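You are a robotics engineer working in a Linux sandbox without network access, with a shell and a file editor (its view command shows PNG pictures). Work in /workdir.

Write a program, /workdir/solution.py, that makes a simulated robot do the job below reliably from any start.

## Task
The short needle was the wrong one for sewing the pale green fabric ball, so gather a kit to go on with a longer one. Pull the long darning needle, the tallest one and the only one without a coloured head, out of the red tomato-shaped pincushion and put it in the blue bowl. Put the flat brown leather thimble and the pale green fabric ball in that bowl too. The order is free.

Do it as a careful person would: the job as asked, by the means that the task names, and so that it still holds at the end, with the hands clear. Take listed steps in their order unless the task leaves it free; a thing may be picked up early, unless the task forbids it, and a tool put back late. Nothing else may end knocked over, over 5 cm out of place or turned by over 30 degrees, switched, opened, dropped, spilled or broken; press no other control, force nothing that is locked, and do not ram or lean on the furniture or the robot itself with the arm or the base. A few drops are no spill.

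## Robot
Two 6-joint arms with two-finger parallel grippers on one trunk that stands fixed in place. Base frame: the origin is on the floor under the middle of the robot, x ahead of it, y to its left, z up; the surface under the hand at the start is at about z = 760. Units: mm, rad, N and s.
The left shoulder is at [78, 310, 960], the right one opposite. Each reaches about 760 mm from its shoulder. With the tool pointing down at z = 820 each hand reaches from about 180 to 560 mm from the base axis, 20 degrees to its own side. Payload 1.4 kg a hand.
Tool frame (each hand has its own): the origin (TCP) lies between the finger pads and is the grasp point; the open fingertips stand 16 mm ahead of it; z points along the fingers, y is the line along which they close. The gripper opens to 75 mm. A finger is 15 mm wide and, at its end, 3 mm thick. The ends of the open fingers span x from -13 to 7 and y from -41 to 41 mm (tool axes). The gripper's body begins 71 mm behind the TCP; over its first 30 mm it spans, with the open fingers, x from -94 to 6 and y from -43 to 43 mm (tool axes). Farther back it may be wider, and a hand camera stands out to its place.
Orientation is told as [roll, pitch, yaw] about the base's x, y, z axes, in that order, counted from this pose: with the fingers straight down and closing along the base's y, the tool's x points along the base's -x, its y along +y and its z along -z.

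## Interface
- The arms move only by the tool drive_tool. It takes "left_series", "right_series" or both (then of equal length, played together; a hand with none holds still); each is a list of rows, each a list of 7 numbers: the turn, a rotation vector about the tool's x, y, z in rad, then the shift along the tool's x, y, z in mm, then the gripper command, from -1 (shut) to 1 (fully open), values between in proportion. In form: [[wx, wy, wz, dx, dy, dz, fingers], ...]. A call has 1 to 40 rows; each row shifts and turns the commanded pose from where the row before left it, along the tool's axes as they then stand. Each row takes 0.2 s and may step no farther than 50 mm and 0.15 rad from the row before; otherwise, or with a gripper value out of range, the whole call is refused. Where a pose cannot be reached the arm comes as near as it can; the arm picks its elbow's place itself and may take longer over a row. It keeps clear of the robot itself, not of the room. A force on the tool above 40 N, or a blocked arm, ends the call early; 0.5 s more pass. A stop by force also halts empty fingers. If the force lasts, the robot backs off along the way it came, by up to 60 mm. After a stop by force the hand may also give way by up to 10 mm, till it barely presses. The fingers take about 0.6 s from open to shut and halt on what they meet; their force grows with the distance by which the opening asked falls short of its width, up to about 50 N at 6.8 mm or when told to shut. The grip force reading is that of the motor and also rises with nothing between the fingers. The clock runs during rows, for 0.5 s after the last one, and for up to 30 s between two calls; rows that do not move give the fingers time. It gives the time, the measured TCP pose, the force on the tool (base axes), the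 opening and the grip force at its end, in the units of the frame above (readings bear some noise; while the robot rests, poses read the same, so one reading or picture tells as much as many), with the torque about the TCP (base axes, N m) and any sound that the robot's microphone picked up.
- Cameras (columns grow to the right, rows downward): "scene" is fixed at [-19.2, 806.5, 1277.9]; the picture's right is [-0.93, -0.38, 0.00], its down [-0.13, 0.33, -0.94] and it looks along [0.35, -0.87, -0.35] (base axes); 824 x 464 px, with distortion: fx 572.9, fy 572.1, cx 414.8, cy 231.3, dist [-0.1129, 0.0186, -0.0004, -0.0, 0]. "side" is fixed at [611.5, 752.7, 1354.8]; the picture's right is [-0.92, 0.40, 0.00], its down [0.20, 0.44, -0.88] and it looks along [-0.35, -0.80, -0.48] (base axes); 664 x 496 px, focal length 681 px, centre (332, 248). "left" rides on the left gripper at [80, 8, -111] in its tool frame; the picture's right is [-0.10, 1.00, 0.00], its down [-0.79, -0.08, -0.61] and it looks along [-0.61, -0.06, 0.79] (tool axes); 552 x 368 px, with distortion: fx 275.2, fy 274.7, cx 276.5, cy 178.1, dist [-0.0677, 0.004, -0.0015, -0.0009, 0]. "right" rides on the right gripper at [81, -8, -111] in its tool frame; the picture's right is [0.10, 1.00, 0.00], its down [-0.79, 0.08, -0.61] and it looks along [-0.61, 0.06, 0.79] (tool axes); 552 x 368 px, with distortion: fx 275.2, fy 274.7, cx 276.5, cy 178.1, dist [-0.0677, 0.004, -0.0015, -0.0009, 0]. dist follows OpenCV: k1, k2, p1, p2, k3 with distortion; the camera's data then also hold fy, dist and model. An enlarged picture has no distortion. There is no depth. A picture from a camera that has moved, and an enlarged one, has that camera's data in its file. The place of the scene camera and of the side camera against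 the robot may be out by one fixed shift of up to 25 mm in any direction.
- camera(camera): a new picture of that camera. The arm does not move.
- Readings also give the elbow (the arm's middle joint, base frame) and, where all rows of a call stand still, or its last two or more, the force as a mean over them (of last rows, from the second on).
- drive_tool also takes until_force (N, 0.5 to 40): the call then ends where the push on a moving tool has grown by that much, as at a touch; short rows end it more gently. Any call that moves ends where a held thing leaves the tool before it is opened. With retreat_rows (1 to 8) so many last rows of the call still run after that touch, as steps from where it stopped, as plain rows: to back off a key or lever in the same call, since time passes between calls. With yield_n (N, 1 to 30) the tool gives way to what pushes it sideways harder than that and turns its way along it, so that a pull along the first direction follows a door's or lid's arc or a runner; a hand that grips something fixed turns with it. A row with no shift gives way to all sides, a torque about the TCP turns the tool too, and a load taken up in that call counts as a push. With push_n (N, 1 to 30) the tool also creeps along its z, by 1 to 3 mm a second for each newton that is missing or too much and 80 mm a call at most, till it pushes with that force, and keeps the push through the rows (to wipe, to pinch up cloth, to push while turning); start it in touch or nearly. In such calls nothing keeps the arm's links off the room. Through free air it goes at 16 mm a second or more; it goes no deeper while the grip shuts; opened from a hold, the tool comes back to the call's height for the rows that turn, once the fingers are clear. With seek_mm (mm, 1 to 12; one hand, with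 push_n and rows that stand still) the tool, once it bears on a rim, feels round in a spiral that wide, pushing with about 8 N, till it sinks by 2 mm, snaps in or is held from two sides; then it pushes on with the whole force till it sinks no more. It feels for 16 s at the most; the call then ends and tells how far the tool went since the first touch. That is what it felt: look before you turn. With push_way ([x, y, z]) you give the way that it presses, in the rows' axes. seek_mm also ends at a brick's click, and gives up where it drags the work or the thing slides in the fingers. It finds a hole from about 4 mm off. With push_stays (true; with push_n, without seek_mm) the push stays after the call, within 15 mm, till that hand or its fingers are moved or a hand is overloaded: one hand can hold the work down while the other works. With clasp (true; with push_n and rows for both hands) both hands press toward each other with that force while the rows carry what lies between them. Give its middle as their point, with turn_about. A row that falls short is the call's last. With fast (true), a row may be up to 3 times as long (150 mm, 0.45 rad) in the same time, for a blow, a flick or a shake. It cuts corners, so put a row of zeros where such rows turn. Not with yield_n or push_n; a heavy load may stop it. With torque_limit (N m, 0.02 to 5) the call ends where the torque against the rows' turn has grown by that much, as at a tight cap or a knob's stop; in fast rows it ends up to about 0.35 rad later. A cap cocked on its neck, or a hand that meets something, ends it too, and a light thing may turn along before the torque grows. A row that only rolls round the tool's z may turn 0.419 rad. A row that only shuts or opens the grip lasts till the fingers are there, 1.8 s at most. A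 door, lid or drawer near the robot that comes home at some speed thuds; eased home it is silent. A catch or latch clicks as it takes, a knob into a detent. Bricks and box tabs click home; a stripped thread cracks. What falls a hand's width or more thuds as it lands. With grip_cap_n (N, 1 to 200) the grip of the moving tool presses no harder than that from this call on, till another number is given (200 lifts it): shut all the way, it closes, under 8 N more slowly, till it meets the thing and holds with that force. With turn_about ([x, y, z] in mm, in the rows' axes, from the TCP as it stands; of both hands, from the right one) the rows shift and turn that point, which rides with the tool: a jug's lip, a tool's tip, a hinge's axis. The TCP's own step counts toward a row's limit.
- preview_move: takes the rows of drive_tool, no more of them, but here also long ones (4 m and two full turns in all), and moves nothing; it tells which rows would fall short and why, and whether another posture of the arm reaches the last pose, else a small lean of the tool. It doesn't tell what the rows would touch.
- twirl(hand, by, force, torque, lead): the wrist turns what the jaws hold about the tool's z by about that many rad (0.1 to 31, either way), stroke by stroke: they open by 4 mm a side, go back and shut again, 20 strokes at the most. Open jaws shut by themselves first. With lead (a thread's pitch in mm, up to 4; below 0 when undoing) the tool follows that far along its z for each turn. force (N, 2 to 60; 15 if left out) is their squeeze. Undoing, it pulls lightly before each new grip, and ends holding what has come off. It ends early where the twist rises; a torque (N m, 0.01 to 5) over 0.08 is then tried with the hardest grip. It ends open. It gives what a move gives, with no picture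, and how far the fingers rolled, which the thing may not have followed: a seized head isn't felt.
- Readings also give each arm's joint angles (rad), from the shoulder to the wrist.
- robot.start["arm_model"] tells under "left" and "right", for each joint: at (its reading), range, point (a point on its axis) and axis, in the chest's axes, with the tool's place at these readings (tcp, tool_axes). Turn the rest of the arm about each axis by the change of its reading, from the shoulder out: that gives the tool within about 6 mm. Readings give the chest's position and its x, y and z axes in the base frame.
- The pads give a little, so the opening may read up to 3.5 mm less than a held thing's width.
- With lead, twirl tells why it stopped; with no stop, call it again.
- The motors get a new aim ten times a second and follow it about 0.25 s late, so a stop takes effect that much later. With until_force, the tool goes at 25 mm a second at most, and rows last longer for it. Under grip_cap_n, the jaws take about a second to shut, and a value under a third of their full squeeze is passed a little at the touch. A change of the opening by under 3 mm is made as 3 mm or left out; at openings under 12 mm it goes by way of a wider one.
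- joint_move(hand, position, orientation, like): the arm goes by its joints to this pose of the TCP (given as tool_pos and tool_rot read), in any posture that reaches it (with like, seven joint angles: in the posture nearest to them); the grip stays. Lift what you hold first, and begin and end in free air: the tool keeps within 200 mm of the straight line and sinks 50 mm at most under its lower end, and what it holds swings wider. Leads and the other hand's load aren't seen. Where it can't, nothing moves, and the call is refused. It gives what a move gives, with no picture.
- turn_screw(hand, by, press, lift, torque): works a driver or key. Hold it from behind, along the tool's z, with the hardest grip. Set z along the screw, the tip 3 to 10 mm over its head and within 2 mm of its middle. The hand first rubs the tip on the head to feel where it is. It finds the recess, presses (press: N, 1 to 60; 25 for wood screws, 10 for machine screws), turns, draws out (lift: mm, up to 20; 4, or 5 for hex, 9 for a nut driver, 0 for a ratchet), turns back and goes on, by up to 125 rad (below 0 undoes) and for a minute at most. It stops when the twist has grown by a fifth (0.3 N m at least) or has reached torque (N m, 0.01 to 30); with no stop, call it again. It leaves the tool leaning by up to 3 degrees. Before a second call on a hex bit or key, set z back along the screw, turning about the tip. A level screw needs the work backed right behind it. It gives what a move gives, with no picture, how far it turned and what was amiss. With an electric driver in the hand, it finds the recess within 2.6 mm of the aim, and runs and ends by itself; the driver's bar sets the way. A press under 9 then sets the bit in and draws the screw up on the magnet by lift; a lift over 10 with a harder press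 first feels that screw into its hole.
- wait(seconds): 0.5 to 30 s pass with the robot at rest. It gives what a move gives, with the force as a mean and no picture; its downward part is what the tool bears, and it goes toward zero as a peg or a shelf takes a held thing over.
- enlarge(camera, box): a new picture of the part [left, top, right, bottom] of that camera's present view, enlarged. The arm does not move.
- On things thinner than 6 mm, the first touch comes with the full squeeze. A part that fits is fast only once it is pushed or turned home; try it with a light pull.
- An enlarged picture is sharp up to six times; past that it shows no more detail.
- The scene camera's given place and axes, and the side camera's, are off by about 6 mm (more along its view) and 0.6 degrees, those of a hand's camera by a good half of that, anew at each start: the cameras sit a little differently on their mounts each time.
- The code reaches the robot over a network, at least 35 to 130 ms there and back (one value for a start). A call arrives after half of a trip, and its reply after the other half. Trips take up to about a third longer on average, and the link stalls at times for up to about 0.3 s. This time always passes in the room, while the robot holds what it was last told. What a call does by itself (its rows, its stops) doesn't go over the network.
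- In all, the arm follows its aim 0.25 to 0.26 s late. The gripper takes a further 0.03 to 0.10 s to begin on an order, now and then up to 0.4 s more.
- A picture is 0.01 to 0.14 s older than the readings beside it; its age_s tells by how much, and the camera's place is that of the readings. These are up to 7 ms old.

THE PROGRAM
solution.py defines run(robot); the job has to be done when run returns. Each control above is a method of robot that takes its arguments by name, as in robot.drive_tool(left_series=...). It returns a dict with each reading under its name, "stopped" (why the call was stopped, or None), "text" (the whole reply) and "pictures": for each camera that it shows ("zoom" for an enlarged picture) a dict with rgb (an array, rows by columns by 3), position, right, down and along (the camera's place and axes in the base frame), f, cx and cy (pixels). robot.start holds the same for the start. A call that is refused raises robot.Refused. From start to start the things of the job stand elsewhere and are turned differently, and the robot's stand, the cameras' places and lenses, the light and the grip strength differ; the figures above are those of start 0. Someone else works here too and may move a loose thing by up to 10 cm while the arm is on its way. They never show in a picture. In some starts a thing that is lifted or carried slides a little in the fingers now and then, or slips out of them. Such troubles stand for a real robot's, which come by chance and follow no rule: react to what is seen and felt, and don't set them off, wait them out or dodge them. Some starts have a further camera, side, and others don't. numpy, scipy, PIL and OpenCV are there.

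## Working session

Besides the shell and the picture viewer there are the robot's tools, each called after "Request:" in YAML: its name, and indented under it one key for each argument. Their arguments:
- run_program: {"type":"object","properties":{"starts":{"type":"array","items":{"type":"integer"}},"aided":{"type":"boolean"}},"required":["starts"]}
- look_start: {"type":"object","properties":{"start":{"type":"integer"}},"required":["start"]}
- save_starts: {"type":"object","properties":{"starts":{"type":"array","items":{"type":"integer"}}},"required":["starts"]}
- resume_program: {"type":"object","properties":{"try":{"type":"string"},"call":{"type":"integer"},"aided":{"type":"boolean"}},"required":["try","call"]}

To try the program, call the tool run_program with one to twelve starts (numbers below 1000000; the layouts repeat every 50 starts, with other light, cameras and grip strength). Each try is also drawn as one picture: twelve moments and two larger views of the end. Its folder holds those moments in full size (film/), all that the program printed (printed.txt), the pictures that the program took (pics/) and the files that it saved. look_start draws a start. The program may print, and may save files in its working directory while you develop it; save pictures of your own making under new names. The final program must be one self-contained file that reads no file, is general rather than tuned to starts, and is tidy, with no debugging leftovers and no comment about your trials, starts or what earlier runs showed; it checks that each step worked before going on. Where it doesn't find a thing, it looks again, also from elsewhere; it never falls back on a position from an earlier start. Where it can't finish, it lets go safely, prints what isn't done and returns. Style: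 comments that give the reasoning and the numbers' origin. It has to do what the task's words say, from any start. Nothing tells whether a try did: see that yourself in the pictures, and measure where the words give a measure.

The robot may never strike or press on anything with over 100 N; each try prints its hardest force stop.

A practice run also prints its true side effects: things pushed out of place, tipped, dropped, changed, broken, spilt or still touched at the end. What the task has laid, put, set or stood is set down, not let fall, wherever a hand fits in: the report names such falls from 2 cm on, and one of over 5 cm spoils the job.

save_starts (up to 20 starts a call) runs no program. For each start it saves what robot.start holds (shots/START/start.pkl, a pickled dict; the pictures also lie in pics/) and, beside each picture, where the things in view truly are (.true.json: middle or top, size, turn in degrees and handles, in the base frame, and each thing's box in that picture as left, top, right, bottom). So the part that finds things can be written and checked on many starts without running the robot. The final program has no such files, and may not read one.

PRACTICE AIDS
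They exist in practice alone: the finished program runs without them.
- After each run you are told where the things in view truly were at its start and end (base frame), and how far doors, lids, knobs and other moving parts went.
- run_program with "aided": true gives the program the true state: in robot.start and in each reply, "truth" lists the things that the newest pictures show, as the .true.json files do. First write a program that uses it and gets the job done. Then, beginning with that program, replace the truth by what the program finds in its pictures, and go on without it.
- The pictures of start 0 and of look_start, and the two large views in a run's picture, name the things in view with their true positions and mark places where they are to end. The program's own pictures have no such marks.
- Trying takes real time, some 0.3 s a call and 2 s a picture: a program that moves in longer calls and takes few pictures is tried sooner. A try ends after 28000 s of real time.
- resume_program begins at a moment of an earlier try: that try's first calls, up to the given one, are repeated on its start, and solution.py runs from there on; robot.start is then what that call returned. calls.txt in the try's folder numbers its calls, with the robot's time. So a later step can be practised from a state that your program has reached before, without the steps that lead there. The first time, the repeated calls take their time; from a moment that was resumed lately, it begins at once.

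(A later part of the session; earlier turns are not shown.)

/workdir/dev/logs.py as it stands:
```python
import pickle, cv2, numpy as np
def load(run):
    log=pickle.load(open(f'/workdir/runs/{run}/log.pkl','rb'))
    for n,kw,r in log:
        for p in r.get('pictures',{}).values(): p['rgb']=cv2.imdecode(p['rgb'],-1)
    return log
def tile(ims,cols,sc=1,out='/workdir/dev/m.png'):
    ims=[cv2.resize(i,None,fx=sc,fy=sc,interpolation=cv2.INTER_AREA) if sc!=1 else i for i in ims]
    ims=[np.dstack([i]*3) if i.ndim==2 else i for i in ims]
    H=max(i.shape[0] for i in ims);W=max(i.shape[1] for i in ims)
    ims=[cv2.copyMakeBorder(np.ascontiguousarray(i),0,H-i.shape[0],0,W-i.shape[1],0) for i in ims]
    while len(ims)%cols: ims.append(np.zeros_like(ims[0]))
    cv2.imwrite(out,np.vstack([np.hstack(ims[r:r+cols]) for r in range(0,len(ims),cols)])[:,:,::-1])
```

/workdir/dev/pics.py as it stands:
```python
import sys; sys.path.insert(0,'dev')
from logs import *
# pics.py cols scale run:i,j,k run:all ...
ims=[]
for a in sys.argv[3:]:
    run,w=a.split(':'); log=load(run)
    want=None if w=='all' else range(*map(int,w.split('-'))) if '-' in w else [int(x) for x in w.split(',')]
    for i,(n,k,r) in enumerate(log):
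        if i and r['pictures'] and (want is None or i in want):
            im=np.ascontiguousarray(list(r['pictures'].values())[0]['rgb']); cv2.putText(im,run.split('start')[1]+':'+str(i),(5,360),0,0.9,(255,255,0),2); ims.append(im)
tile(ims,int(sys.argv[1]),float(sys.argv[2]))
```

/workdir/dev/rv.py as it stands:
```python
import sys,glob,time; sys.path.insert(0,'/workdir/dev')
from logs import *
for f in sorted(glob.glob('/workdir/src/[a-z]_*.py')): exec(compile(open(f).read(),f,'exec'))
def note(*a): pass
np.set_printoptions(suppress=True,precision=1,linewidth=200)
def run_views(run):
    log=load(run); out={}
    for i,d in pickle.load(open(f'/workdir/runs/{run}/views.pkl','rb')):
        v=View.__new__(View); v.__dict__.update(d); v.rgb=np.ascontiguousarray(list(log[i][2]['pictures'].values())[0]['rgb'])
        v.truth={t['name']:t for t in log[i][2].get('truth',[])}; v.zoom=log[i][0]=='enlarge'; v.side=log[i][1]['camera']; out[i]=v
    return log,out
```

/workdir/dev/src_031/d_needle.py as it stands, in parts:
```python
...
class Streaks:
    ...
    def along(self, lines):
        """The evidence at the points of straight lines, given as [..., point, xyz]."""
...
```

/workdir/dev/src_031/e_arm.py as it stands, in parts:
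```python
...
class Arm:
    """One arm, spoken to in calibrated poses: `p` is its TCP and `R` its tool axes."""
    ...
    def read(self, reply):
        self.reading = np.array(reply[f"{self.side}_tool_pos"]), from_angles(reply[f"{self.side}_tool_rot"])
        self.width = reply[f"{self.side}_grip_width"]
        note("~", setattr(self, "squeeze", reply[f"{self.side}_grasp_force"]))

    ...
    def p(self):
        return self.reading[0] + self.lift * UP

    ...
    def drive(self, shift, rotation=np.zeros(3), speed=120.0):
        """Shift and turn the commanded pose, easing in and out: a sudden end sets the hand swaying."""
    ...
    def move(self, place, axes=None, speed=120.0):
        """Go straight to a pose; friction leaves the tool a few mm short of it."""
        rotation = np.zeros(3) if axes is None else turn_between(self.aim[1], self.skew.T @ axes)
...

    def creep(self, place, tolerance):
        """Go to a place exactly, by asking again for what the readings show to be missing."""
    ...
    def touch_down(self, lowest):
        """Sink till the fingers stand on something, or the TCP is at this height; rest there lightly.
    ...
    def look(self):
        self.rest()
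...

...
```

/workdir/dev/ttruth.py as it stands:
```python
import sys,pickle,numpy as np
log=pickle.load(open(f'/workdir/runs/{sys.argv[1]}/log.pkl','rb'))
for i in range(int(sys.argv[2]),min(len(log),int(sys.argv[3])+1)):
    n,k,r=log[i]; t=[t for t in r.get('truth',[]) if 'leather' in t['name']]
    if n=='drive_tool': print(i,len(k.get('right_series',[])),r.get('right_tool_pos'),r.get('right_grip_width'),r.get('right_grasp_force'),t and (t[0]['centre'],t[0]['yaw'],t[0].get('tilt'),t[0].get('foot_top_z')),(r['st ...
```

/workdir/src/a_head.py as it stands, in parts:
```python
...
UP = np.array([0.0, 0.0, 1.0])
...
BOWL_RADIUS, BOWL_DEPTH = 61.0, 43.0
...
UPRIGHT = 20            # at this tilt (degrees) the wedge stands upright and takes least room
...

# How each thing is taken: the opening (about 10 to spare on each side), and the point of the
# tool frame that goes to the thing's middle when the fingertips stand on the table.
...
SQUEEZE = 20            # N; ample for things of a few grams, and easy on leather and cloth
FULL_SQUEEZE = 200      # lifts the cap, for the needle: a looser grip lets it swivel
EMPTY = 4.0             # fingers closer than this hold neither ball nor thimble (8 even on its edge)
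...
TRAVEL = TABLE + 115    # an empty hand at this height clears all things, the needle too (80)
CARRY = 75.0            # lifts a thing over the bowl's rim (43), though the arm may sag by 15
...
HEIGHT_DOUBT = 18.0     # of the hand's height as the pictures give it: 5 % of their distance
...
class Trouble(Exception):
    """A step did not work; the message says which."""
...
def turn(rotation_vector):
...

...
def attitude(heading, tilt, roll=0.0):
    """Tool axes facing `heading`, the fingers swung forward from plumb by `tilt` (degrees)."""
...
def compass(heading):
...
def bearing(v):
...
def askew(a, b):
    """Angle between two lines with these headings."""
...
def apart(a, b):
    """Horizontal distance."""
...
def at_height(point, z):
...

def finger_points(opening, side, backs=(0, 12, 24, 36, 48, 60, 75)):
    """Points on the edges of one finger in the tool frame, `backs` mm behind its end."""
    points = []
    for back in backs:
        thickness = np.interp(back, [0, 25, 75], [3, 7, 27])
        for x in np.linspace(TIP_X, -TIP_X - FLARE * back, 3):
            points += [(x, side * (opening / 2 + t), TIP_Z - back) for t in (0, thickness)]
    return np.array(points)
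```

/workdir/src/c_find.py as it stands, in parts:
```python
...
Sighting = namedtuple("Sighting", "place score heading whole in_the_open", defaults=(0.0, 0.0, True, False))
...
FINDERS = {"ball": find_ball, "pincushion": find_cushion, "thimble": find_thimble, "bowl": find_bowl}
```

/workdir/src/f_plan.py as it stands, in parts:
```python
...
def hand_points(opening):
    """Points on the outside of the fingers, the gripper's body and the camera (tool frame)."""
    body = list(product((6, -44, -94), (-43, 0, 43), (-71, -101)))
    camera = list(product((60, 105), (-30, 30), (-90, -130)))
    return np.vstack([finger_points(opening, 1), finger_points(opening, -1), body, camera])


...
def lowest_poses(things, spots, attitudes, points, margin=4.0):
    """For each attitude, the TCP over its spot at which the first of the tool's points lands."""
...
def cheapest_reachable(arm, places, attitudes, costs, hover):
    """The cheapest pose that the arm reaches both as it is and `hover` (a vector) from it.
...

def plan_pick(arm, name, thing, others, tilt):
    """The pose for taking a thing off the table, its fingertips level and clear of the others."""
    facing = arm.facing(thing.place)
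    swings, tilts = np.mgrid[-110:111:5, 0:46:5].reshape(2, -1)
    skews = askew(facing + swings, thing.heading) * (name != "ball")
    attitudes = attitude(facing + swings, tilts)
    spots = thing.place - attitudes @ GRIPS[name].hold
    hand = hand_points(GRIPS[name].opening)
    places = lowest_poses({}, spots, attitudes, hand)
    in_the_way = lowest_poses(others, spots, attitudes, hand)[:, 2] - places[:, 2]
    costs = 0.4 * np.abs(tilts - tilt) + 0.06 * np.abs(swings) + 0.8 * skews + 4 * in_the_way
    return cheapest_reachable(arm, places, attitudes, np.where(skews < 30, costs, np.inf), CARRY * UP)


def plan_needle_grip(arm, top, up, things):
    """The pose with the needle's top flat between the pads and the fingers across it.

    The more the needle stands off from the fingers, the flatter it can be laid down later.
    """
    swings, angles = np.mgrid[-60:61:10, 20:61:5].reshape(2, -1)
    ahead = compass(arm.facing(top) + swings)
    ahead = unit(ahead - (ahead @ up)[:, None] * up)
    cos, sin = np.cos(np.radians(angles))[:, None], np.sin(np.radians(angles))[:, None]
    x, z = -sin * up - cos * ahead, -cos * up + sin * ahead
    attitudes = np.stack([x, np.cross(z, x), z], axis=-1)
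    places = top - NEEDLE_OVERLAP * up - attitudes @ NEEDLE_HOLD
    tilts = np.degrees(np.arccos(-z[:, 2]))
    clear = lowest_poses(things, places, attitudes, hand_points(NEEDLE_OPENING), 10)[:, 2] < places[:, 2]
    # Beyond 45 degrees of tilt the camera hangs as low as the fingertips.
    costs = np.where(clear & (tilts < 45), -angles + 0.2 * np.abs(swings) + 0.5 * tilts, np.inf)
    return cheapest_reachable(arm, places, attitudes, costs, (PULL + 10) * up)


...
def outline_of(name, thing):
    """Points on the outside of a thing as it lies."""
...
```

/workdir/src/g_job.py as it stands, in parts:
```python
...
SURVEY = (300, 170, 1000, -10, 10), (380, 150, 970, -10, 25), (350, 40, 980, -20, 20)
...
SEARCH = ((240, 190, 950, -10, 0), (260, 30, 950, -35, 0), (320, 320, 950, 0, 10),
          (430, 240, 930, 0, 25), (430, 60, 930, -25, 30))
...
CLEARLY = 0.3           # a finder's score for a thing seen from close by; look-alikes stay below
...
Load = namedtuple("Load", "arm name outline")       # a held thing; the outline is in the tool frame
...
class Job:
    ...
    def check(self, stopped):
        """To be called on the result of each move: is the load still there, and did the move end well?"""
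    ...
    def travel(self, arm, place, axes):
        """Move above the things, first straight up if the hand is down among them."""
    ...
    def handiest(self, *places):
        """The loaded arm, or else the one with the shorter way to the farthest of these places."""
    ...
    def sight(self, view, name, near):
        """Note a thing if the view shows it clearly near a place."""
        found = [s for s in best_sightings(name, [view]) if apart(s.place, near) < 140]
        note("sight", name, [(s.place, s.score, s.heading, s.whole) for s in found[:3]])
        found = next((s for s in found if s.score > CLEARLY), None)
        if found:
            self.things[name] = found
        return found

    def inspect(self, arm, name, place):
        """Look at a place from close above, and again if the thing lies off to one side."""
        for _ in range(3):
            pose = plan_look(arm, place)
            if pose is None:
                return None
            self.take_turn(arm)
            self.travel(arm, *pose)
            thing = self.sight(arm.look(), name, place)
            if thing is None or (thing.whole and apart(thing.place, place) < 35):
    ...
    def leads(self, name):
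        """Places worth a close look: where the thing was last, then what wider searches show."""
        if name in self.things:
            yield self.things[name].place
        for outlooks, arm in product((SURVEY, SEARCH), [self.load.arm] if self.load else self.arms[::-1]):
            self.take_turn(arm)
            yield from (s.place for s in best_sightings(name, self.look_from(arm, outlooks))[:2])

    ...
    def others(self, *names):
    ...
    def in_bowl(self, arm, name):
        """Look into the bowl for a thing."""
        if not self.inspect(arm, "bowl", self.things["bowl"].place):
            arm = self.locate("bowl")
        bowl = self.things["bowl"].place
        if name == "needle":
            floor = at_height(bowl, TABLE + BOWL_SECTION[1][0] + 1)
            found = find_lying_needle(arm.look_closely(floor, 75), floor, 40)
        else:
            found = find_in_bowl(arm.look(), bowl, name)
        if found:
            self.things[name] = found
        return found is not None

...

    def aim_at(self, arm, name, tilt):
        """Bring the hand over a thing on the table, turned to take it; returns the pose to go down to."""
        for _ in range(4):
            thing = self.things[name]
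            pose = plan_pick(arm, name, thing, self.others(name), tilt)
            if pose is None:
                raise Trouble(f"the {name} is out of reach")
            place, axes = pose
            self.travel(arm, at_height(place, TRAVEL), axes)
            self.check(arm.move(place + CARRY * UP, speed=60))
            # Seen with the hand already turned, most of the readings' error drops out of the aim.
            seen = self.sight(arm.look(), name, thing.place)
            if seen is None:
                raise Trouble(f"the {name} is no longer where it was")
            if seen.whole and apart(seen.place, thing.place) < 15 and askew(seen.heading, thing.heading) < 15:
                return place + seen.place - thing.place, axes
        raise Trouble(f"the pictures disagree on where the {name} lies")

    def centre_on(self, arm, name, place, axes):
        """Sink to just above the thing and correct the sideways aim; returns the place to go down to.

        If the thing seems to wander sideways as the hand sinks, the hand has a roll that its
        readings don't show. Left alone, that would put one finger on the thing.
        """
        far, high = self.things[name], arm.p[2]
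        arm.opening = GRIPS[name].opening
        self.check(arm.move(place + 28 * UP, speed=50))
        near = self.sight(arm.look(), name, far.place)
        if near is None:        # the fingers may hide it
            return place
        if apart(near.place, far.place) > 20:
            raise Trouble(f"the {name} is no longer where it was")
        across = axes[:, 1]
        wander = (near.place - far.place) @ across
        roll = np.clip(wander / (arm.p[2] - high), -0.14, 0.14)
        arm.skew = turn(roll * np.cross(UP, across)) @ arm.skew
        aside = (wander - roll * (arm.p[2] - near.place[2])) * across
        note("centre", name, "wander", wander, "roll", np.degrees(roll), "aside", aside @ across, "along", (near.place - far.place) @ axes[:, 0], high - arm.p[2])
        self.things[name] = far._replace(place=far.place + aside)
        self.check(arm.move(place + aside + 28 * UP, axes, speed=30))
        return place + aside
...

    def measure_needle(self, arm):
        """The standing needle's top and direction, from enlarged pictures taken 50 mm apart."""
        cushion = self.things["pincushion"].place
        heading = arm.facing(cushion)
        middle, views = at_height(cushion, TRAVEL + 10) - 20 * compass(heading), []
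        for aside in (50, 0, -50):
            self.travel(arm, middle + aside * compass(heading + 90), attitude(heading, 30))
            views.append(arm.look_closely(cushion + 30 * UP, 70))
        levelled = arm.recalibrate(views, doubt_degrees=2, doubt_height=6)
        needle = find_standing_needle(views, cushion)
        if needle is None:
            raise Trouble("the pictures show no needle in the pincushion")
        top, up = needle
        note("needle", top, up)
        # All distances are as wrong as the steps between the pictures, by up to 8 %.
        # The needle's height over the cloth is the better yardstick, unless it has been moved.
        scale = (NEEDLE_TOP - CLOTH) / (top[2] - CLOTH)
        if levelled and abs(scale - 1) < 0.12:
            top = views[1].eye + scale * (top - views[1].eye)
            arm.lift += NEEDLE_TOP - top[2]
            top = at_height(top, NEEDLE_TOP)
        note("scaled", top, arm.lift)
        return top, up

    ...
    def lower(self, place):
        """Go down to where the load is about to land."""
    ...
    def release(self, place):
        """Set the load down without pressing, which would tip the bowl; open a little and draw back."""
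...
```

View /workdir/runs/032_start72/film.png

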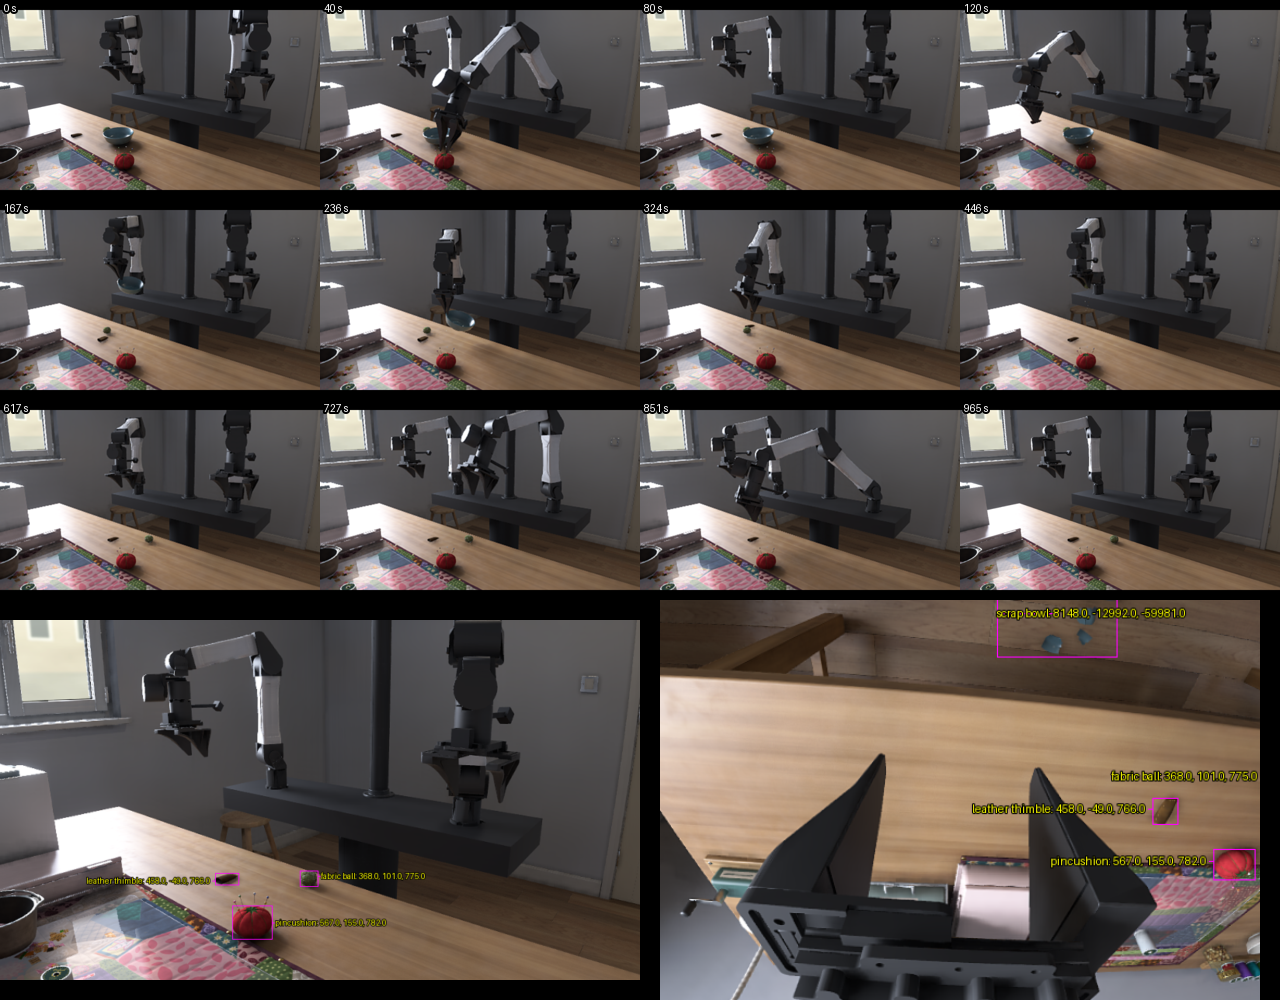

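```bash
cd /workdir && python3 dev/ttruth.py 032_start72 79 112; python3 - <<'E'
import pickle,numpy as np
log=pickle.load(open('runs/032_start72/log.pkl','rb'))
for i in range(96,112):
    n,k,r=log[i]
    if n!='drive_tool': continue
    b=[t for t in r.get('truth',[]) if 'bowl' in t['name']]
    print(i,r['right_tool_pos'],np.degrees(r['right_tool_rot']).round(0),r['right_force'],r['right_ft_torque'],b and (b[0]['centre'],b[0]['tilt']))
E
python3 dev/pics.py 3 0.8 032_start72:86,91,95,98,112,116
```

```text
79 4 [539.1, -203.3, 777.5] 46.0 0.1 ([538.0, -209.0, 766.0], 175.0, 0, [760.0, 773.0]) 
80 4 [539.9, -202.9, 777.4] 18.8 16.1 ([538.0, -205.0, 766.0], 177.0, 0, [760.0, 773.0]) 
81 9 [536.2, -203.7, 841.5] 18.8 16.3 ([534.0, -206.0, 830.0], 177.0, 2, [823.0, 837.0]) 
82 14 [470.9, -47.2, 835.0] 0.0 38.3 ([484.0, -87.0, 764.0], -169.0, 170, [754.0, 774.0]) stopped in row 11 (right hand): the held
83 3 [468.9, -49.3, 865.4] 0.0 38.5 ([484.0, -87.0, 764.0], -169.0, 169, [754.0, 774.0]) 
84 10 [438.8, -31.7, 887.4] 74.7 0.0 ([484.0, -87.0, 764.0], -169.0, 169, [754.0, 774.0]) 
89 3 [452.2, -57.1, 894.0] 74.7 0.1 ([484.0, -87.0, 764.0], -169.0, 169, [754.0, 774.0]) 
92 6 [475.0, -79.5, 870.0] 74.7 0.0 ([484.0, -87.0, 764.0], -169.0, 169, [754.0, 774.0]) 
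93 3 [476.8, -77.7, 856.4] 74.7 0.1 ([484.0, -87.0, 764.0], -169.0, 169, [754.0, 774.0]) 
96 6 [479.0, -80.7, 811.3] 47.7 0.1 ([484.0, -87.0, 764.0], -169.0, 169, [754.0, 774.0]) 
99 2 [481.4, -83.8, 810.3] 47.7 0.1 ([484.0, -87.0, 764.0], -169.0, 169, [754.0, 774.0]) 
100 4 [481.7, -82.2, 802.5] 47.9 0.3 ([484.0, -87.0, 764.0], -169.0, 169, [754.0, 774.0]) 
101 3 [481.8, -83.5, 795.8] 44.8 0.3 ([484.0, -87.0, 764.0], -169.0, 169, [754.0, 774.0]) 
102 2 [481.9, -87.5, 793.1] 44.8 0.3 ([484.0, -87.0, 764.0], -169.0, 169, [754.0, 774.0]) 
103 2 [481.8, -87.4, 793.1] 44.8 0.2 ([484.0, -87.0, 764.0], -169.0, 169, [754.0, 774.0]) 
104 3 [481.3, -87.2, 790.2] 44.8 0.1 ([484.0, -87.0, 764.0], -169.0, 169, [754.0, 774.0]) 
105 3 [482.3, -89.5, 782.2] 44.8 0.0 ([484.0, -88.0, 764.0], -170.0, 169, [754.0, 774.0]) 
106 3 [482.4, -89.5, 780.5] 44.8 0.1 ([486.0, -92.0, 764.0], -171.0, 174, [755.0, 773.0]) 
107 3 [482.0, -88.8, 781.7] 44.8 0.1 ([486.0, -92.0, 764.0], -171.0, 174, [755.0, 773.0]) 
108 4 [484.3, -82.0, 792.2] 14.8 14.2 ([487.0, -83.0, 764.0], -168.0, 174, [755.0, 773.0]) 
109 11 [477.6, -84.8, 854.0] 5.3 17.3 ([487.0, -82.0, 764.0], -167.0, 169, [754.0, 774.0]) 
110 7 [448.7, -15.0, 838.0] 5.3 17.6 ([487.0, -82.0, 764.0], -167.0, 169, [754.0, 774.0]) 
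96 [479.0, -80.7, 811.3] [ -2. -20.  12.] [3.0, 2.3, 0.7] [-0.02, 0.08, -0.03] ([458.0, -13.0, 782.0], 0)
99 [481.4, -83.8, 810.3] [ -0. -20.  11.] [1.4, 1.4, 1.3] [-0.02, 0.05, -0.06] ([458.0, -13.0, 782.0], 0)
100 [481.7, -82.2, 802.5] [  1. -21.  11.] [0.2, 1.5, 2.2] [-0.01, -0.02, -0.02] ([458.0, -13.0, 782.0], 0)
101 [481.8, -83.5, 795.8] [  1. -21.  11.] [-0.1, 0.9, 2.9] [0.02, 0.02, -0.04] ([460.0, -17.0, 785.0], 6)
102 [481.9, -87.5, 793.1] [  1. -21.  11.] [0.7, 1.5, 2.3] [0.0, -0.01, -0.05] ([462.0, -20.0, 788.0], 13)
103 [481.8, -87.4, 793.1] [  1. -21.  11.] [1.1, 2.1, 1.9] [0.05, -0.03, -0.01] ([462.0, -20.0, 788.0], 13)
104 [481.3, -87.2, 790.2] [  1. -21.  11.] [1.1, 0.6, 3.7] [0.0, 0.09, 0.02] ([463.0, -21.0, 789.0], 15)
105 [482.3, -89.5, 782.2] [  1. -21.  11.] [-0.9, 0.7, 4.2] [0.04, 0.06, -0.03] ([466.0, -31.0, 795.0], 34)
106 [482.4, -89.5, 780.5] [  1. -22.  11.] [-1.5, -1.5, 8.2] [0.1, 0.12, -0.04] ([467.0, -32.0, 796.0], 37)
107 [482.0, -88.8, 781.7] [  1. -22.  11.] [2.6, 0.9, -0.1] [0.08, -0.03, 0.03] ([467.0, -32.0, 796.0], 37)
108 [484.3, -82.0, 792.2] [  3. -22.  10.] [2.5, 2.8, 3.7] [0.12, 0.07, 0.0] ([465.0, -28.0, 792.0], 23)
109 [477.6, -84.8, 854.0] [ -0. -18.  12.] [-1.7, -0.3, -2.9] [-0.04, -0.05, -0.01] ([468.0, -39.0, 807.0], 21)
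110 [448.7, -15.0, 838.0] [ -1. -20.  15.] [-3.7, -3.2, 0.8] [0.04, 0.05, 0.05] ([439.0, 28.0, 791.0], 20)
```

View /workdir/dev/m.png

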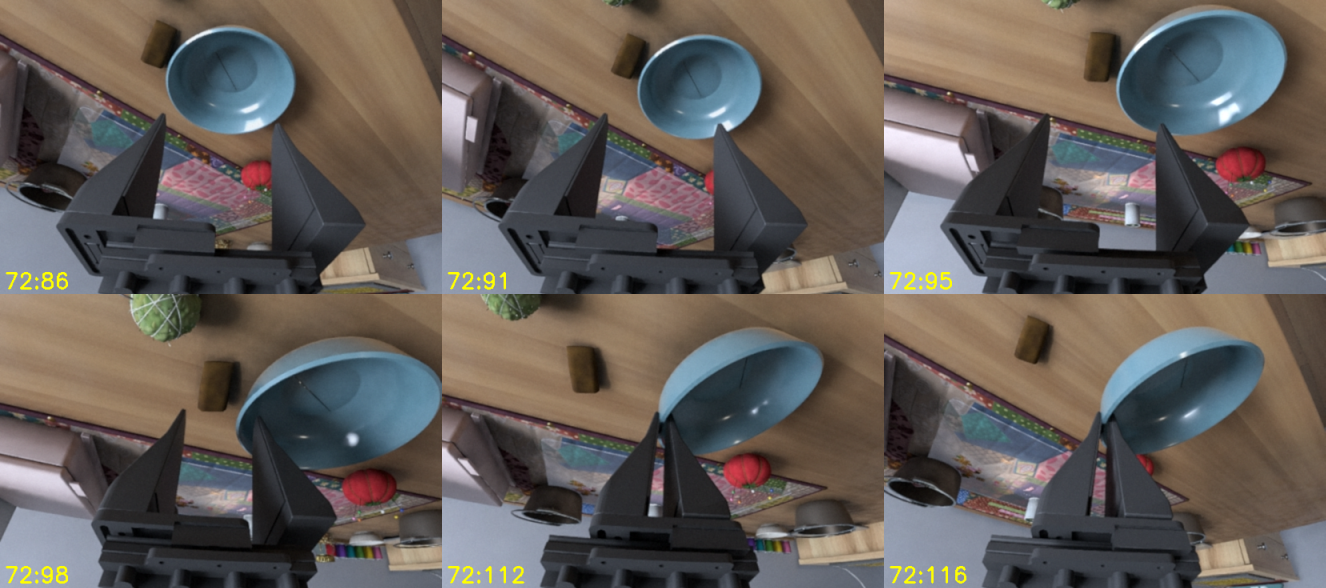

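```bash
cd /workdir && grep -h "\] grip " runs/0{18,21,27,28,30,31,32}*/notes.txt | awk '{print $3,$4}' | sort -k1,1 -k2,2n | awk '{printf "%s%s ", ($1!=p?"\n"$1": ":""), $2; p=$1}'; echo; python3 dev/slide.py ball '027*' '028*' '030*' '031*' '032*' 2>&1 | cut -c1-150; python3 dev/slide.py thimble '031*' '032*' 2>&1 | grep -v 'z.* LOST$' | cut -c1-150;  python3 dev/slide.py thimble '032*72' 2>&1 | cut -c1-250
```

```text
ball: 23.80 23.80 23.90 23.90 23.90 24.00 24.00 24.10 24.10 24.10 24.40 24.50 24.50 24.50 24.60 24.80 24.80 24.80 24.80 24.80 24.80 24.80 24.80 24.90 25.10 25.10 25.10 25.10 25.20 25.20 25.30 25.30 25.30 25.30 25.40 25.40 25.50 25.50 25.50 25.50 25.50 25.60 25.70 25.70 25.70 25.70 26.00 26.20 26.20 26.50 26.60 26.60 26.60 27.60 
thimble: 0.00 0.00 0.00 0.00 0.00 0.00 0.00 0.00 0.00 0.00 0.00 0.90 14.80 18.20 18.20 18.40 18.40 18.40 18.50 18.50 18.50 18.50 18.50 18.50 18.50 18.50 18.50 18.60 18.60 18.60 18.60 18.70 18.70 18.70 18.70 18.70 18.70 18.70 18.80 18.80 18.80 18.80 18.80 18.80 18.80 18.90 18.90 18.90 18.90 18.90 18.90 18.90 18.90 18.90 18.90 18.90 18.90 18.90 18.90 18.90 18.90 19.00 19.00 19.00 19.00 19.10 19.10 19.20 19.20 19.20 19.30 19.40 
027:2   z 2.6 0,0/25.2/0 1,1/24.5/3 -1,1/24.5/4 -0,-0/24.5/4 0,-0/24.5/4 -1,-0/24.5/4
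027:20  z 6.1 0,0/24.1/0 0,1/23.4/2 -2,2/23.4/5 -2,2/23.4/5 -2,2/23.4/5 -2,1/23.4/5
027:21  z 8.2 0,0/25.5/5 1,1/23.7/6 0,-1/23.7/13 -0,-1/23.7/13 0,-1/23.7/13 0,-1/23.7/13
027:25  z 2.4 0,0/24.8/1 0,1/24.5/1 0,3/24.5/15 0,3/24.5/15 1,3/24.5/15 -0,3/24.1/15
027:7   z 4.5 0,0/25.3/1 1,1/24.6/1 -0,4/24.6/12 0,4/24.6/13 0,3/24.6/13 -0,2/24.6/13
027:9   z 1.6 0,0/26.5/0 0,1/24.8/1 -0,2/24.5/17 -0,2/24.5/17 -0,2/24.5/17 -0,2/24.5/17
028:26  z 6.4 0,0/25.4/1 -0,1/24.8/2 -2,1/24.8/7 -4,1/24.8/8 -4,1/24.8/9 -3,1/24.8/9
028:27  z 4.9 0,0/25.3/0 -1,1/23.8/2 4,2/23.8/16 4,2/23.8/16 5,1/23.8/16 5,1/23.8/16
028:28  z 4.7 0,0/24.5/3 1,-1/24.0/3 1,-1/24.0/11 2,-1/24.0/11 2,-1/24.0/11 1,-1/24.0/11
028:29  z 3.4 0,0/26.6/0 -0,1/23.8/2 1,3/23.8/31 -0,4/23.8/31 -1,3/23.8/30 0,2/23.8/29 0,3/23.8/29
028:50  z 4.5 0,0/24.1/0 -0,1/23.9/1 -6,2/23.9/19 -5,2/23.9/19 -6,2/23.9/18 -6,2/23.9/19
028:51  z 5.5 0,0/25.1/0 1,0/24.6/2 -0,3/24.4/14 0,2/24.4/14 -0,3/24.4/15 -1,3/24.4/15
028:53  z 7.9 0,0/23.9/1 1,0/23.5/1 6,1/23.5/0 6,1/23.5/1 6,0/23.5/1 6,1/23.5/1
028:54  z 3.3 0,0/24.0/9 1,1/23.5/15 1,2/23.5/15 2,2/23.5/15 2,1/23.5/15 1,2/23.5/15
030:26  z 5.0 0,0/25.7/1 1,2/25.1/3 -2,2/25.1/7 -3,1/25.1/8 -3,2/25.1/9 -3,2/25.1/9
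030:27  z 5.7 0,0/25.6/0 0,1/24.1/2 4,2/24.1/17 4,2/24.1/17 5,2/24.1/17 4,2/23.6/17
030:28  z 4.4 0,0/24.5/0 1,-1/24.5/1 0,0/24.2/7 1,0/24.2/7 -0,0/24.2/7 -0,0/24.2/7
030:29  z 5.1 0,0/25.3/3 0,2/23.8/4 2,4/23.8/31 -1,4/23.8/32 -1,4/23.8/31 -1,3/23.8/31 0,3/24.0/31
030:53  z10.8 0,0/25.5/1 1,1/24.2/2 -17,7/24.2/14 -18,8/24.2/14 -18,8/24.2/14 -19,8/24.2/15
030:54  z 3.6 0,0/25.1/4 1,1/24.3/5 -1,3/24.3/21 -1,4/24.3/21 -0,2/24.3/21 1,4/24.0/20 0,2/24.0/22 -0,3/24.0/22 0,2/24.0/22 -0,3/24.0/22
031:55  z 1.7 0,0/25.5/14 1,1/24.1/16 1,1/24.1/5 1,1/24.1/5 1,2/24.1/5 1,1/23.8/8
031:56  z 5.0 0,0/24.8/1 0,1/24.0/1 0,2/24.0/5 1,1/24.0/6 1,1/24.0/6 1,1/24.0/6
031:57  z 5.0 0,0/24.8/1 1,1/24.8/1 2,3/24.8/10 2,3/24.8/11 2,2/24.8/11 2,3/24.8/11
031:58  z 3.8 0,0/26.0/0 1,0/23.3/2 -0,0/23.3/10 1,0/23.3/11 -0,0/23.3/10 0,0/23.3/10
031:59  z 1.4 0,0/26.6/0 1,1/24.4/2 0,2/24.4/1 1,2/24.4/1 1,2/24.4/1 1,2/24.4/1
031:60  z 2.6 0,0/25.4/2 0,0/24.5/2 2,1/24.5/10 2,1/24.5/11 2,0/24.5/11 1,1/24.5/11
031:61  z 2.4 0,0/23.9/19 1,1/23.6/20 -1,3/23.6/10 -1,3/23.6/10 -1,2/23.6/10 -1,3/23.6/10
031:62  z 6.7 0,0/25.5/12 1,-0/24.1/13 -0,1/24.1/5 -0,-1/24.1/5 -1,-0/24.1/5 -0,0/24.1/5
032:58  z 5.2 0,0/26.6/1 1,-0/23.5/2 -6,1/23.5/10 -6,1/23.5/9 -6,1/23.5/9 -5,1/23.5/10
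032:63  z 0.1 0,0/24.5/2 0,1/24.5/1 -0,3/24.1/1 1,3/24.1/1 -1,3/24.1/2 -1,2/24.1/2
032:64  z-1.1 0,0/24.8/5 1,2/23.6/5 2,2/23.6/4 1,1/23.6/4 1,2/23.6/4 2,1/23.6/4
032:65  z-4.4 0,0/23.8/25 -0,1/23.5/24 5,6/23.5/22 5,6/23.5/22 5,6/23.5/22 5,5/23.5/22
032:66  z 3.3 0,0/24.6/1 2,0/24.6/1 1,1/24.6/7 1,1/24.6/7 1,1/24.6/7 1,1/24.6/7
032:67  z 3.2 0,0/25.1/6 0,1/24.8/8 1,3/24.6/4 1,2/24.6/4 1,2/24.6/4 1,2/24.6/4
032:68  z 4.5 0,0/25.7/1 0,1/25.1/3 -7,-2/24.6/34 -7,-3/24.6/33 -7,-3/24.6/33 -7,-2/24.6/33
032:72  z 2.2 0,0/24.9/1 0,1/24.5/2 1,2/23.9/3 1,3/23.9/1 0,3/23.9/3 1,1/23.9/7 1,-0/23.9/8 0,1/23.9/3 0,1/23.9/13 1,-1/23.8/33 -0,1/23.8/13 -0,4/23.8
032:72  z 2.2 0,0/23.9/1 1,1/23.9/2 1,1/23.9/6 1,1/23.9/6 1,2/23.9/6 0,-0/23.9/9 -0,-1/23.9/5 0,1/23.8/1 1,-0/23.6/16 2,1/23.6/20 -1,2/23.6/18 -0,3/23
031:55  z 8.0 0,0/18.2/1 1,-0/18.2/2 2,2/18.2/3 2,2/18.2/3 2,2/18.2/3 1,2/18.2/3
031:56  z12.1 0,0/18.4/0 0,0/18.4/2 -4,2/18.4/2 -5,2/18.4/1 -4,1/18.4/1 -5,2/18.4/1
031:57  z 9.2 0,0/18.9/1 -1,1/18.9/1 -1,1/18.9/1 -1,3/18.9/2 -1,2/18.9/2 -0,2/18.9/2 0,2/18.9/2 -0,1/18.9/2
031:59  z11.5 0,0/18.5/0 -0,1/18.1/12 1,0/18.1/10 1,0/18.1/10 1,0/18.1/11 1,0/18.1/11
031:60  z10.6 0,0/18.5/0 1,0/18.5/1 -1,1/18.5/2 -0,1/18.5/1 1,1/18.5/1 2,1/18.5/1
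031:61  z 9.8 0,0/18.9/0 -1,1/18.9/2 -6,2/18.9/1 -6,2/18.9/1 -7,2/18.9/1 -7,2/18.9/1
031:62  z10.8 0,0/18.5/1 0,1/18.5/0 -8,6/18.5/20 -6,6/18.5/19 3,3/18.5/22 4,4/18.5/32 4,3/18.5/33 4,4/18.5/32 4,3/18.5/33 3,3/18.5/33
032:58  z14.4 0,0/18.7/1 -0,0/18.5/1 -5,3/18.5/1 -5,3/18.5/1 -4,2/18.5/1 -5,2/18.5/1
032:63  z10.6 0,0/18.7/0 -1,0/18.7/2 1,-0/18.7/9 3,-0/18.7/9 2,-1/18.7/9 2,-1/18.7/9
032:64  z10.1 0,0/18.9/0 0,0/18.9/1 3,0/18.6/1 3,0/18.6/2 4,-0/18.6/2 4,-0/18.6/2
032:65  z 9.9 0,0/18.7/0 0,0/18.7/2 0,4/18.7/6 -0,3/18.7/6 -0,3/18.7/6 -0,2/18.7/6
032:66  z 9.8 0,0/19.4/1 -0,-0/18.9/1 0,2/18.9/13 2,2/18.9/12 2,1/18.9/13 2,1/18.9/13
032:67  z10.6 0,0/19.2/0 -0,-0/19.2/1 0,1/19.2/8 1,2/19.2/8 -0,1/19.2/9 -1,1/19.2/8
032:68  z11.0 0,0/19.1/0 -0,0/19.1/1 1,4/19.1/13 1,4/19.1/13 1,3/19.1/13 1,4/19.1/13
032:72  z26.9 0,0/14.8/174 10,62/5.3/169 -2,50/5.3/169 -2,77/5.3/169 11,95/5.3/169 -165,238/5.3/169 -34,215/5.3/169 -52,219/5.3/169 -43,111/5.3/169 37
032:72  z10.1 0,0/18.8/0 0,0/18.8/2 LOST
032:72  z26.9 0,0/14.8/174 10,62/5.3/169 -2,50/5.3/169 -2,77/5.3/169 11,95/5.3/169 -165,238/5.3/169 -34,215/5.3/169 -52,219/5.3/169 -43,111/5.3/169 37,96/5.3/169 -265,162/5.3/169 -169,164/5.3/169 -142,183/5.3/169 -2,148/5.5/169 24,143/5.5/169 -157,12
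032:72  z15.4 0,0/18.2/165 -0,1/15.6/145 0,2/15.6/145 0,3/15.6/145 1,2/15.6/145 0,-0/15.6/146 0,-1/15.6/144 0,1/15.6/145 1,-0/15.6/142 LOST
032:72  z11.3 0,0/18.6/1 LOST
032:72  z12.1 0,0/18.6/1 1,1/18.4/2 -1,5/18.2/5 0,5/18.2/4 LOST
```

```bash
cd /workdir && python3 - <<'E'
def sub(f,a,b):
    s=open(f).read(); assert s.count(a)==1,(f,a,s.count(a)); open(f,'w').write(s.replace(a,b))
a='src/a_head.py'
s=open(a).read()
i=s.index('# How each thing is taken'); j=s.index('FULL_SQUEEZE')
s=s[:i]+'''# Ways to take a thing, the best first: the opening (6 to 10 to spare on each side), the point
# of the tool frame that goes to its middle when the fingertips stand on the table, and its
# angle to the hand. The later ones are for a thing that lies close beside another.
Grip = namedtuple("Grip", "opening hold angle")
GRIPS = {"thimble": (Grip(46.0, (-1, 0, 10), 0), Grip(64.0, (-1, 0, 10), 90),
                     Grip(38.0, (-12, 0, 10), 0), Grip(38.0, (11, 0, 10), 0)),
         "ball": (Grip(54.0, (-4, 0, 3), 0), Grip(48.0, (-8, 0, 3), 0), Grip(48.0, (4, 0, 3), 0))}
SQUEEZE = 20            # N; ample for things of a few grams, and easy on leather and cloth
'''+s[j:]
open(a,'w').write(s)
sub(a,'def finger_points(opening, side, backs=(0, 12, 24, 36, 48, 60, 75)):','def finger_points(opening, side, backs):')
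f='src/f_plan.py'
sub(f,'''    return np.vstack([finger_points(opening, 1), finger_points(opening, -1), body, camera])
''','''    fingers = [finger_points(opening, side, np.linspace(0, 75, 8)) for side in (1, -1)]
    return np.vstack([*fingers, body, camera])
''')
s=open(f).read()
i=s.index('def plan_pick'); j=s.index('def plan_needle_grip')
s=s[:i]+'''def plan_pick(arm, name, thing, others, tilt):
    """The opening and pose for taking a thing off the table, the hand clear of all others."""
    facing = arm.facing(thing.place)
    swings, tilts = np.mgrid[-120:121:5, 0:46:5].reshape(2, -1)
    attitudes = attitude(facing + swings, tilts)
    # The aim is good to about 4 mm; that little room is taken only if no grip leaves more.
    for margin, grip in product((10, 4), GRIPS[name]):
        spots, hand = thing.place - attitudes @ grip.hold, hand_points(grip.opening)
        places = lowest_poses({}, spots, attitudes, hand)
        clear = lowest_poses(others, spots, attitudes, hand, margin)[:, 2] < places[:, 2] + 0.5
        skews = askew(facing + swings + grip.angle, thing.heading) * (name != "ball")
        costs = 0.4 * np.abs(tilts - tilt) + 0.06 * np.abs(swings) + 0.8 * skews
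        pose = cheapest_reachable(arm, places, attitudes, np.where(clear & (skews < 25), costs, np.inf), CARRY * UP)
        if pose:
            note("plan pick", name, margin, grip, "heading", bearing(-pose[1][:, 0]), "tilt", np.degrees(np.arccos(min(1, -pose[1][2, 2]))))
            return grip.opening, *pose
    return None


'''+s[j:]
open(f,'w').write(s)
g='src/g_job.py'
sub(g,'''        if found:
            self.things[name] = found
        return found

''','''        if found:
            self.things[name] = found
            # The room between a thing and the bowl is known well only from one picture of both.
            if name in GRIPS and self.beside_bowl(name):
                self.sight(view, "bowl", self.things["bowl"].place)
        return found

    def beside_bowl(self, name):
        """Whether a thing was last seen in the bowl or within a hand's width of it."""
        return (name in self.things and "bowl" in self.things
                and apart(self.things[name].place, self.things["bowl"].place) < BOWL_RADIUS + 60)

''')
sub(g,'''            bowl = self.things["bowl"].place
            near = name in self.things and apart(self.things[name].place, bowl) < 2 * BOWL_RADIUS
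            if near and self.in_bowl(self.handiest(bowl), name):
''','''            if self.beside_bowl(name) and self.in_bowl(self.handiest(self.things["bowl"].place), name):
''')
sub(g,'''        for outlooks, arm in product((SURVEY, SEARCH), [self.load.arm] if self.load else self.arms[::-1]):
''','''        # A load stays well inside the table's edge, where the survey's places are.
        for outlooks, arm in [(SURVEY, self.load.arm)] if self.load else product((SURVEY, SEARCH), self.arms[::-1]):
''')
s=open(g).read()
i=s.index('    def aim_at'); j=s.index('    def measure_needle')
s=s[:i]+'''    def aim_at(self, arm, name, tilt):
        """Bring the hand over a thing on the table, turned to take it; returns the opening and pose for that."""
        for _ in range(4):
            thing = self.things[name]
            plan = plan_pick(arm, name, thing, self.others(name), tilt)
            if plan is None:
                raise Trouble(f"the hand cannot get at the {name}")
            opening, place, axes = plan
            self.travel(arm, at_height(place, TRAVEL), axes)
            self.check(arm.move(place + CARRY * UP, speed=60))
            # Seen with the hand already turned, most of the readings' error drops out of the aim.
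            seen = self.sight(arm.look(), name, thing.place)
            if seen is None:
                raise Trouble(f"the {name} is no longer where it was")
            if seen.whole and apart(seen.place, thing.place) < 15 and askew(seen.heading, thing.heading) < 15:
                return opening, place + seen.place - thing.place, axes
        raise Trouble(f"the pictures disagree on where the {name} lies")

    def centre_on(self, arm, name, place, axes):
        """Sink to just above the thing and correct the sideways aim; returns the place to go down to.

        If the thing seems to wander sideways as the hand sinks, the hand has a roll that its
        readings don't show. Left alone, that would put one finger on the thing.
        """
        far, high = self.things[name], arm.p[2]
        self.check(arm.move(place + 28 * UP, speed=50))
        near = self.sight(arm.look(), name, far.place)
        if near is None:        # the fingers may hide it
            return place
        if apart(near.place, far.place) > 20:
            raise Trouble(f"the {name} is no longer where it was")
        across = axes[:, 1]
        wander = (near.place - far.place) @ across
        roll = np.clip(wander / (arm.p[2] - high), -0.14, 0.14)
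        arm.skew = turn(roll * np.cross(UP, across)) @ arm.skew
        aside = (wander - roll * (arm.p[2] - near.place[2])) * across
        note("centre", name, "wander", wander, "roll", np.degrees(roll), "aside", aside @ across, "along", (near.place - far.place) @ axes[:, 0], high - arm.p[2])
        self.things[name] = far._replace(place=far.place + aside)
        self.check(arm.move(place + aside + 28 * UP, axes, speed=30))
        return place + aside

    def grasp(self, arm, name):
        """Close the fingers on a thing, their tips standing on the table; returns where the TCP is for that."""
        # Plumb fingers get deepest beside a low thing, but their flare needs room. After
        # a miss they lean further, in case it came down on something that isn't known.
        tilt = (0 if self.things[name].in_the_open else UPRIGHT) + 12 * (self.misses % 3)
        note("tilt", name, tilt)
        lift = arm.lift
        for _ in range(3):
            opening, place, axes = self.aim_at(arm, name, tilt)
            arm.grip(opening)
            place = self.centre_on(arm, name, place, axes)
            self.check(arm.creep(place + HEIGHT_DOUBT * UP, 2.0) or arm.touch_down(place[2] - HEIGHT_DOUBT))
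            note("touch", name, arm.p - place)
            # The table gives a truer height than the pictures. A wrong height has also put the
            # aim out, by three quarters as much, so after a large correction aim again.
            error = np.clip(place[2] - arm.p[2], -HEIGHT_DOUBT, HEIGHT_DOUBT)
            arm.lift += error
            if abs(error) < 7:
                arm.grip(0.0)
                break
        note("grip", name, arm.width, arm.squeeze, arm.p - place)
        if not EMPTY < arm.width < opening - 10:
            arm.lift = lift         # what the hand stood on may not have been the table
            self.misses += 1
            arm.grip(opening)
            raise Trouble(f"the fingers did not close on the {name}")
        self.misses = 0
        return place

    def pick_up(self, arm, name):
        """Take a thing off the table, and see that it has come along."""
        place = self.grasp(arm, name)
        thing, bowl = self.things.pop(name), self.things["bowl"].place
        outline = outline_of(name, thing)
        self.load = Load(arm, name, (outline - place) @ arm.R)
        under_rim = BOWL_RADIUS + 5 - apart(outline, bowl).min()
        if under_rim > 0:       # out sideways first, or it would lift the bowl
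            self.check(arm.drive(under_rim * compass(bearing(thing.place - bowl)) + 12 * UP, speed=30))
        self.check(arm.move(arm.p + CARRY * UP, speed=50))
        if any(s.score > CLEARLY and apart(s.place, thing.place) < 20 for s in FINDERS[name](arm.look())):
            self.lower(place)
            self.release(place)
            raise Trouble(f"the fingers had taken something other than the {name}")

'''+s[j:]
open(g,'w').write(s)
E
dev/build.sh dev
cat > dev/t_pick.py <<'E'
from rv import *
import types
log=load('032_start72'); robot=types.SimpleNamespace(start=log[0][2])
arm=Arm(robot,'right')
got=[]
def note(*a):
    if a[0]=='plan pick': got.append(a)
for bowl in ([458.,-13,803],[340.,40,803],[520.,0,803]):
  bowl=np.array(bowl); print(bowl)
  for name in ('thimble','ball'):
    for r in (62,68,74,80,88,96):
        row=[]
        for az in (-130,-90,-50):
            for rel in ((0,22,45,67,90,112,135,157) if name=='thimble' else (0,)):
                th=Sighting(at_height(bowl+r*compass(az),766 if name=='thimble' else 775.5),1,az+rel)
                got.clear(); t=time.time(); p=plan_pick(arm,name,th,{'bowl':Sighting(bowl)},20)
                row.append('--' if p is None else ('%d'%GRIPS[name].index(got[0][3]))+('+' if got[0][2]==10 else '.'))
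            row.append('|')
        print(name,r,' '.join(row),'%.1fs'%(time.time()-t))
E
python3 dev/t_pick.py
```

```text
1441 solution.py
[458. -13. 803.]Traceback (most recent call last):
  File "/workdir/dev/t_pick.py", line 17, in <module>
    row.append('--' if p is None else ('%d'%GRIPS[name].index(got[0][3]))+('+' if got[0][2]==10 else '.'))
                                                              ~~~^^^
IndexError: list index out of range
```

```bash
cd /workdir && sed -i 's/^for bowl in/import rv; rv.note=note\nfor bowl in/' dev/t_pick.py && python3 dev/t_pick.py
```

```text
[458. -13. 803.]
thimble 62 2. 2. -- -- -- -- -- 2. | 2. 2. -- -- -- -- -- 2. | 3. 3. -- -- -- -- -- 3. | 0.2s
thimble 68 2+ 2+ -- 1. 1. 1. -- 2+ | 2+ 2+ 3. 1. 1. 1. -- 2+ | 3+ 3+ -- 1. 1. 1. 3. 3+ | 0.1s
thimble 74 2+ 2+ 2. 1+ 1+ 1+ 2. 2+ | 2+ 2+ 3+ 1+ 1+ 1+ 2. 2+ | 2+ 3+ 3. 1+ 1+ 1+ 3+ 2+ | 0.1s
thimble 80 0+ 0+ 2+ 1+ 1+ 1+ 2+ 0+ | 0+ 0+ 2+ 1+ 1+ 1+ 2+ 0+ | 0+ 3+ 3+ 1+ 1+ 1+ 2+ 0+ | 0.1s
thimble 88 0+ 0+ 0+ 1+ 1+ 1+ 0+ 0+ | 0+ 0+ 0+ 1+ 1+ 1+ 0+ 0+ | 0+ 0+ 1+ 1+ 1+ 1+ 0+ 0+ | 0.1s
thimble 96 0+ 0+ 0+ 0+ 1+ 0+ 0+ 0+ | 0+ 0+ 0+ 1+ 1+ 0+ 0+ 0+ | 0+ 0+ 0+ 1+ 1+ 0+ 0+ 0+ | 0.1s
ball 62 -- | -- | -- | 0.0s
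ball 68 1. | 1. | 2. | 0.2s
ball 74 0. | 2+ | 2+ | 0.1s
ball 80 0+ | 0+ | 0+ | 0.1s
ball 88 0+ | 0+ | 0+ | 0.1s
ball 96 0+ | 0+ | 0+ | 0.1s
[340.  40. 803.]
thimble 62 2. 2. -- -- -- -- -- 2. | 2. 2. -- -- -- -- -- 2. | 3. 3. -- -- -- -- -- 3. | 0.1s
thimble 68 2+ 2+ -- 1. 1. 1. -- 2+ | 2+ 2+ 3. 1. 1. 1. -- 2+ | 3+ 3+ 3. 1. 1. 1. 3. 3+ | 0.1s
thimble 74 2+ 2+ 2. 1+ 1+ 1+ 2. 2+ | 2+ 2+ 3+ 1+ 1+ 1+ 2. 2+ | 2+ 2+ 3+ 1+ 1+ 1+ 3+ 2+ | 0.1s
thimble 80 0+ 0+ 2+ 1+ 1+ 1+ 2+ 0+ | 0+ 0+ 2+ 1+ 1+ 1+ 2+ 0+ | 0+ 0+ 3+ 1+ 1+ 1+ 2+ 0+ | 0.1s
thimble 88 0+ 0+ 0+ 1+ 1+ 1+ 0+ 0+ | 0+ 0+ 0+ 1+ 1+ 1+ 0+ 0+ | 0+ 0+ 0+ 1+ 1+ 1+ 0+ 0+ | 0.1s
thimble 96 0+ 0+ 0+ 0+ 1+ 0+ 0+ 0+ | 0+ 0+ 0+ 0+ 1+ 0+ 0+ 0+ | 0+ 0+ 0+ 0+ 1+ 0+ 0+ 0+ | 0.1s
ball 62 -- | -- | -- | 0.0s
ball 68 1. | 1. | 1. | 0.1s
ball 74 1+ | 0. | 1+ | 0.1s
ball 80 0+ | 0+ | 0+ | 0.1s
ball 88 0+ | 0+ | 0+ | 0.1s
ball 96 0+ | 0+ | 0+ | 0.1s
[520.   0. 803.]
thimble 62 2. 2. -- -- -- -- -- 2. | 2. 2. -- -- -- -- -- 3. | -- -- -- -- -- -- -- -- | 0.2s
thimble 68 2+ 2+ -- 1. 1. 1. -- 2+ | 3+ 3+ -- 1. 1. 1. -- 3+ | -- -- -- -- -- -- -- -- | 0.4s
thimble 74 2+ 2+ 2. 1+ 1+ 1+ 2. 2+ | 2+ 2+ -- 1+ 1+ 1+ 2. 2+ | -- -- -- -- -- -- -- -- | 0.5s
thimble 80 0+ 0+ 2+ 1+ 1+ 1+ 2+ 0+ | 0+ 0+ 3+ 1+ 1+ 1+ 2+ 0+ | -- -- -- -- -- 2. 2. 2. | 0.4s
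thimble 88 0+ 0+ 0+ 1+ 1+ 1+ 0+ 0+ | 0+ 0+ 0+ 1+ 1+ 1+ 0+ 0+ | -- -- -- -- 2. 2+ 2+ 2+ | 0.2s
thimble 96 0+ 0+ 0+ 0+ 1+ 0+ 0+ 0+ | 0+ 0+ 0+ 1+ 1+ 0+ 0+ 0+ | 3. 1. 1. 1. 2+ 0+ 0+ 0+ | 0.1s
ball 62 -- | -- | -- | 0.0s
ball 68 1. | 1. | -- | 0.2s
ball 74 1+ | 1+ | -- | 0.4s
ball 80 0+ | 0+ | -- | 0.5s
ball 88 0+ | 0+ | 1. | 0.4s
ball 96 0+ | 0+ | 1+ | 0.2s
```

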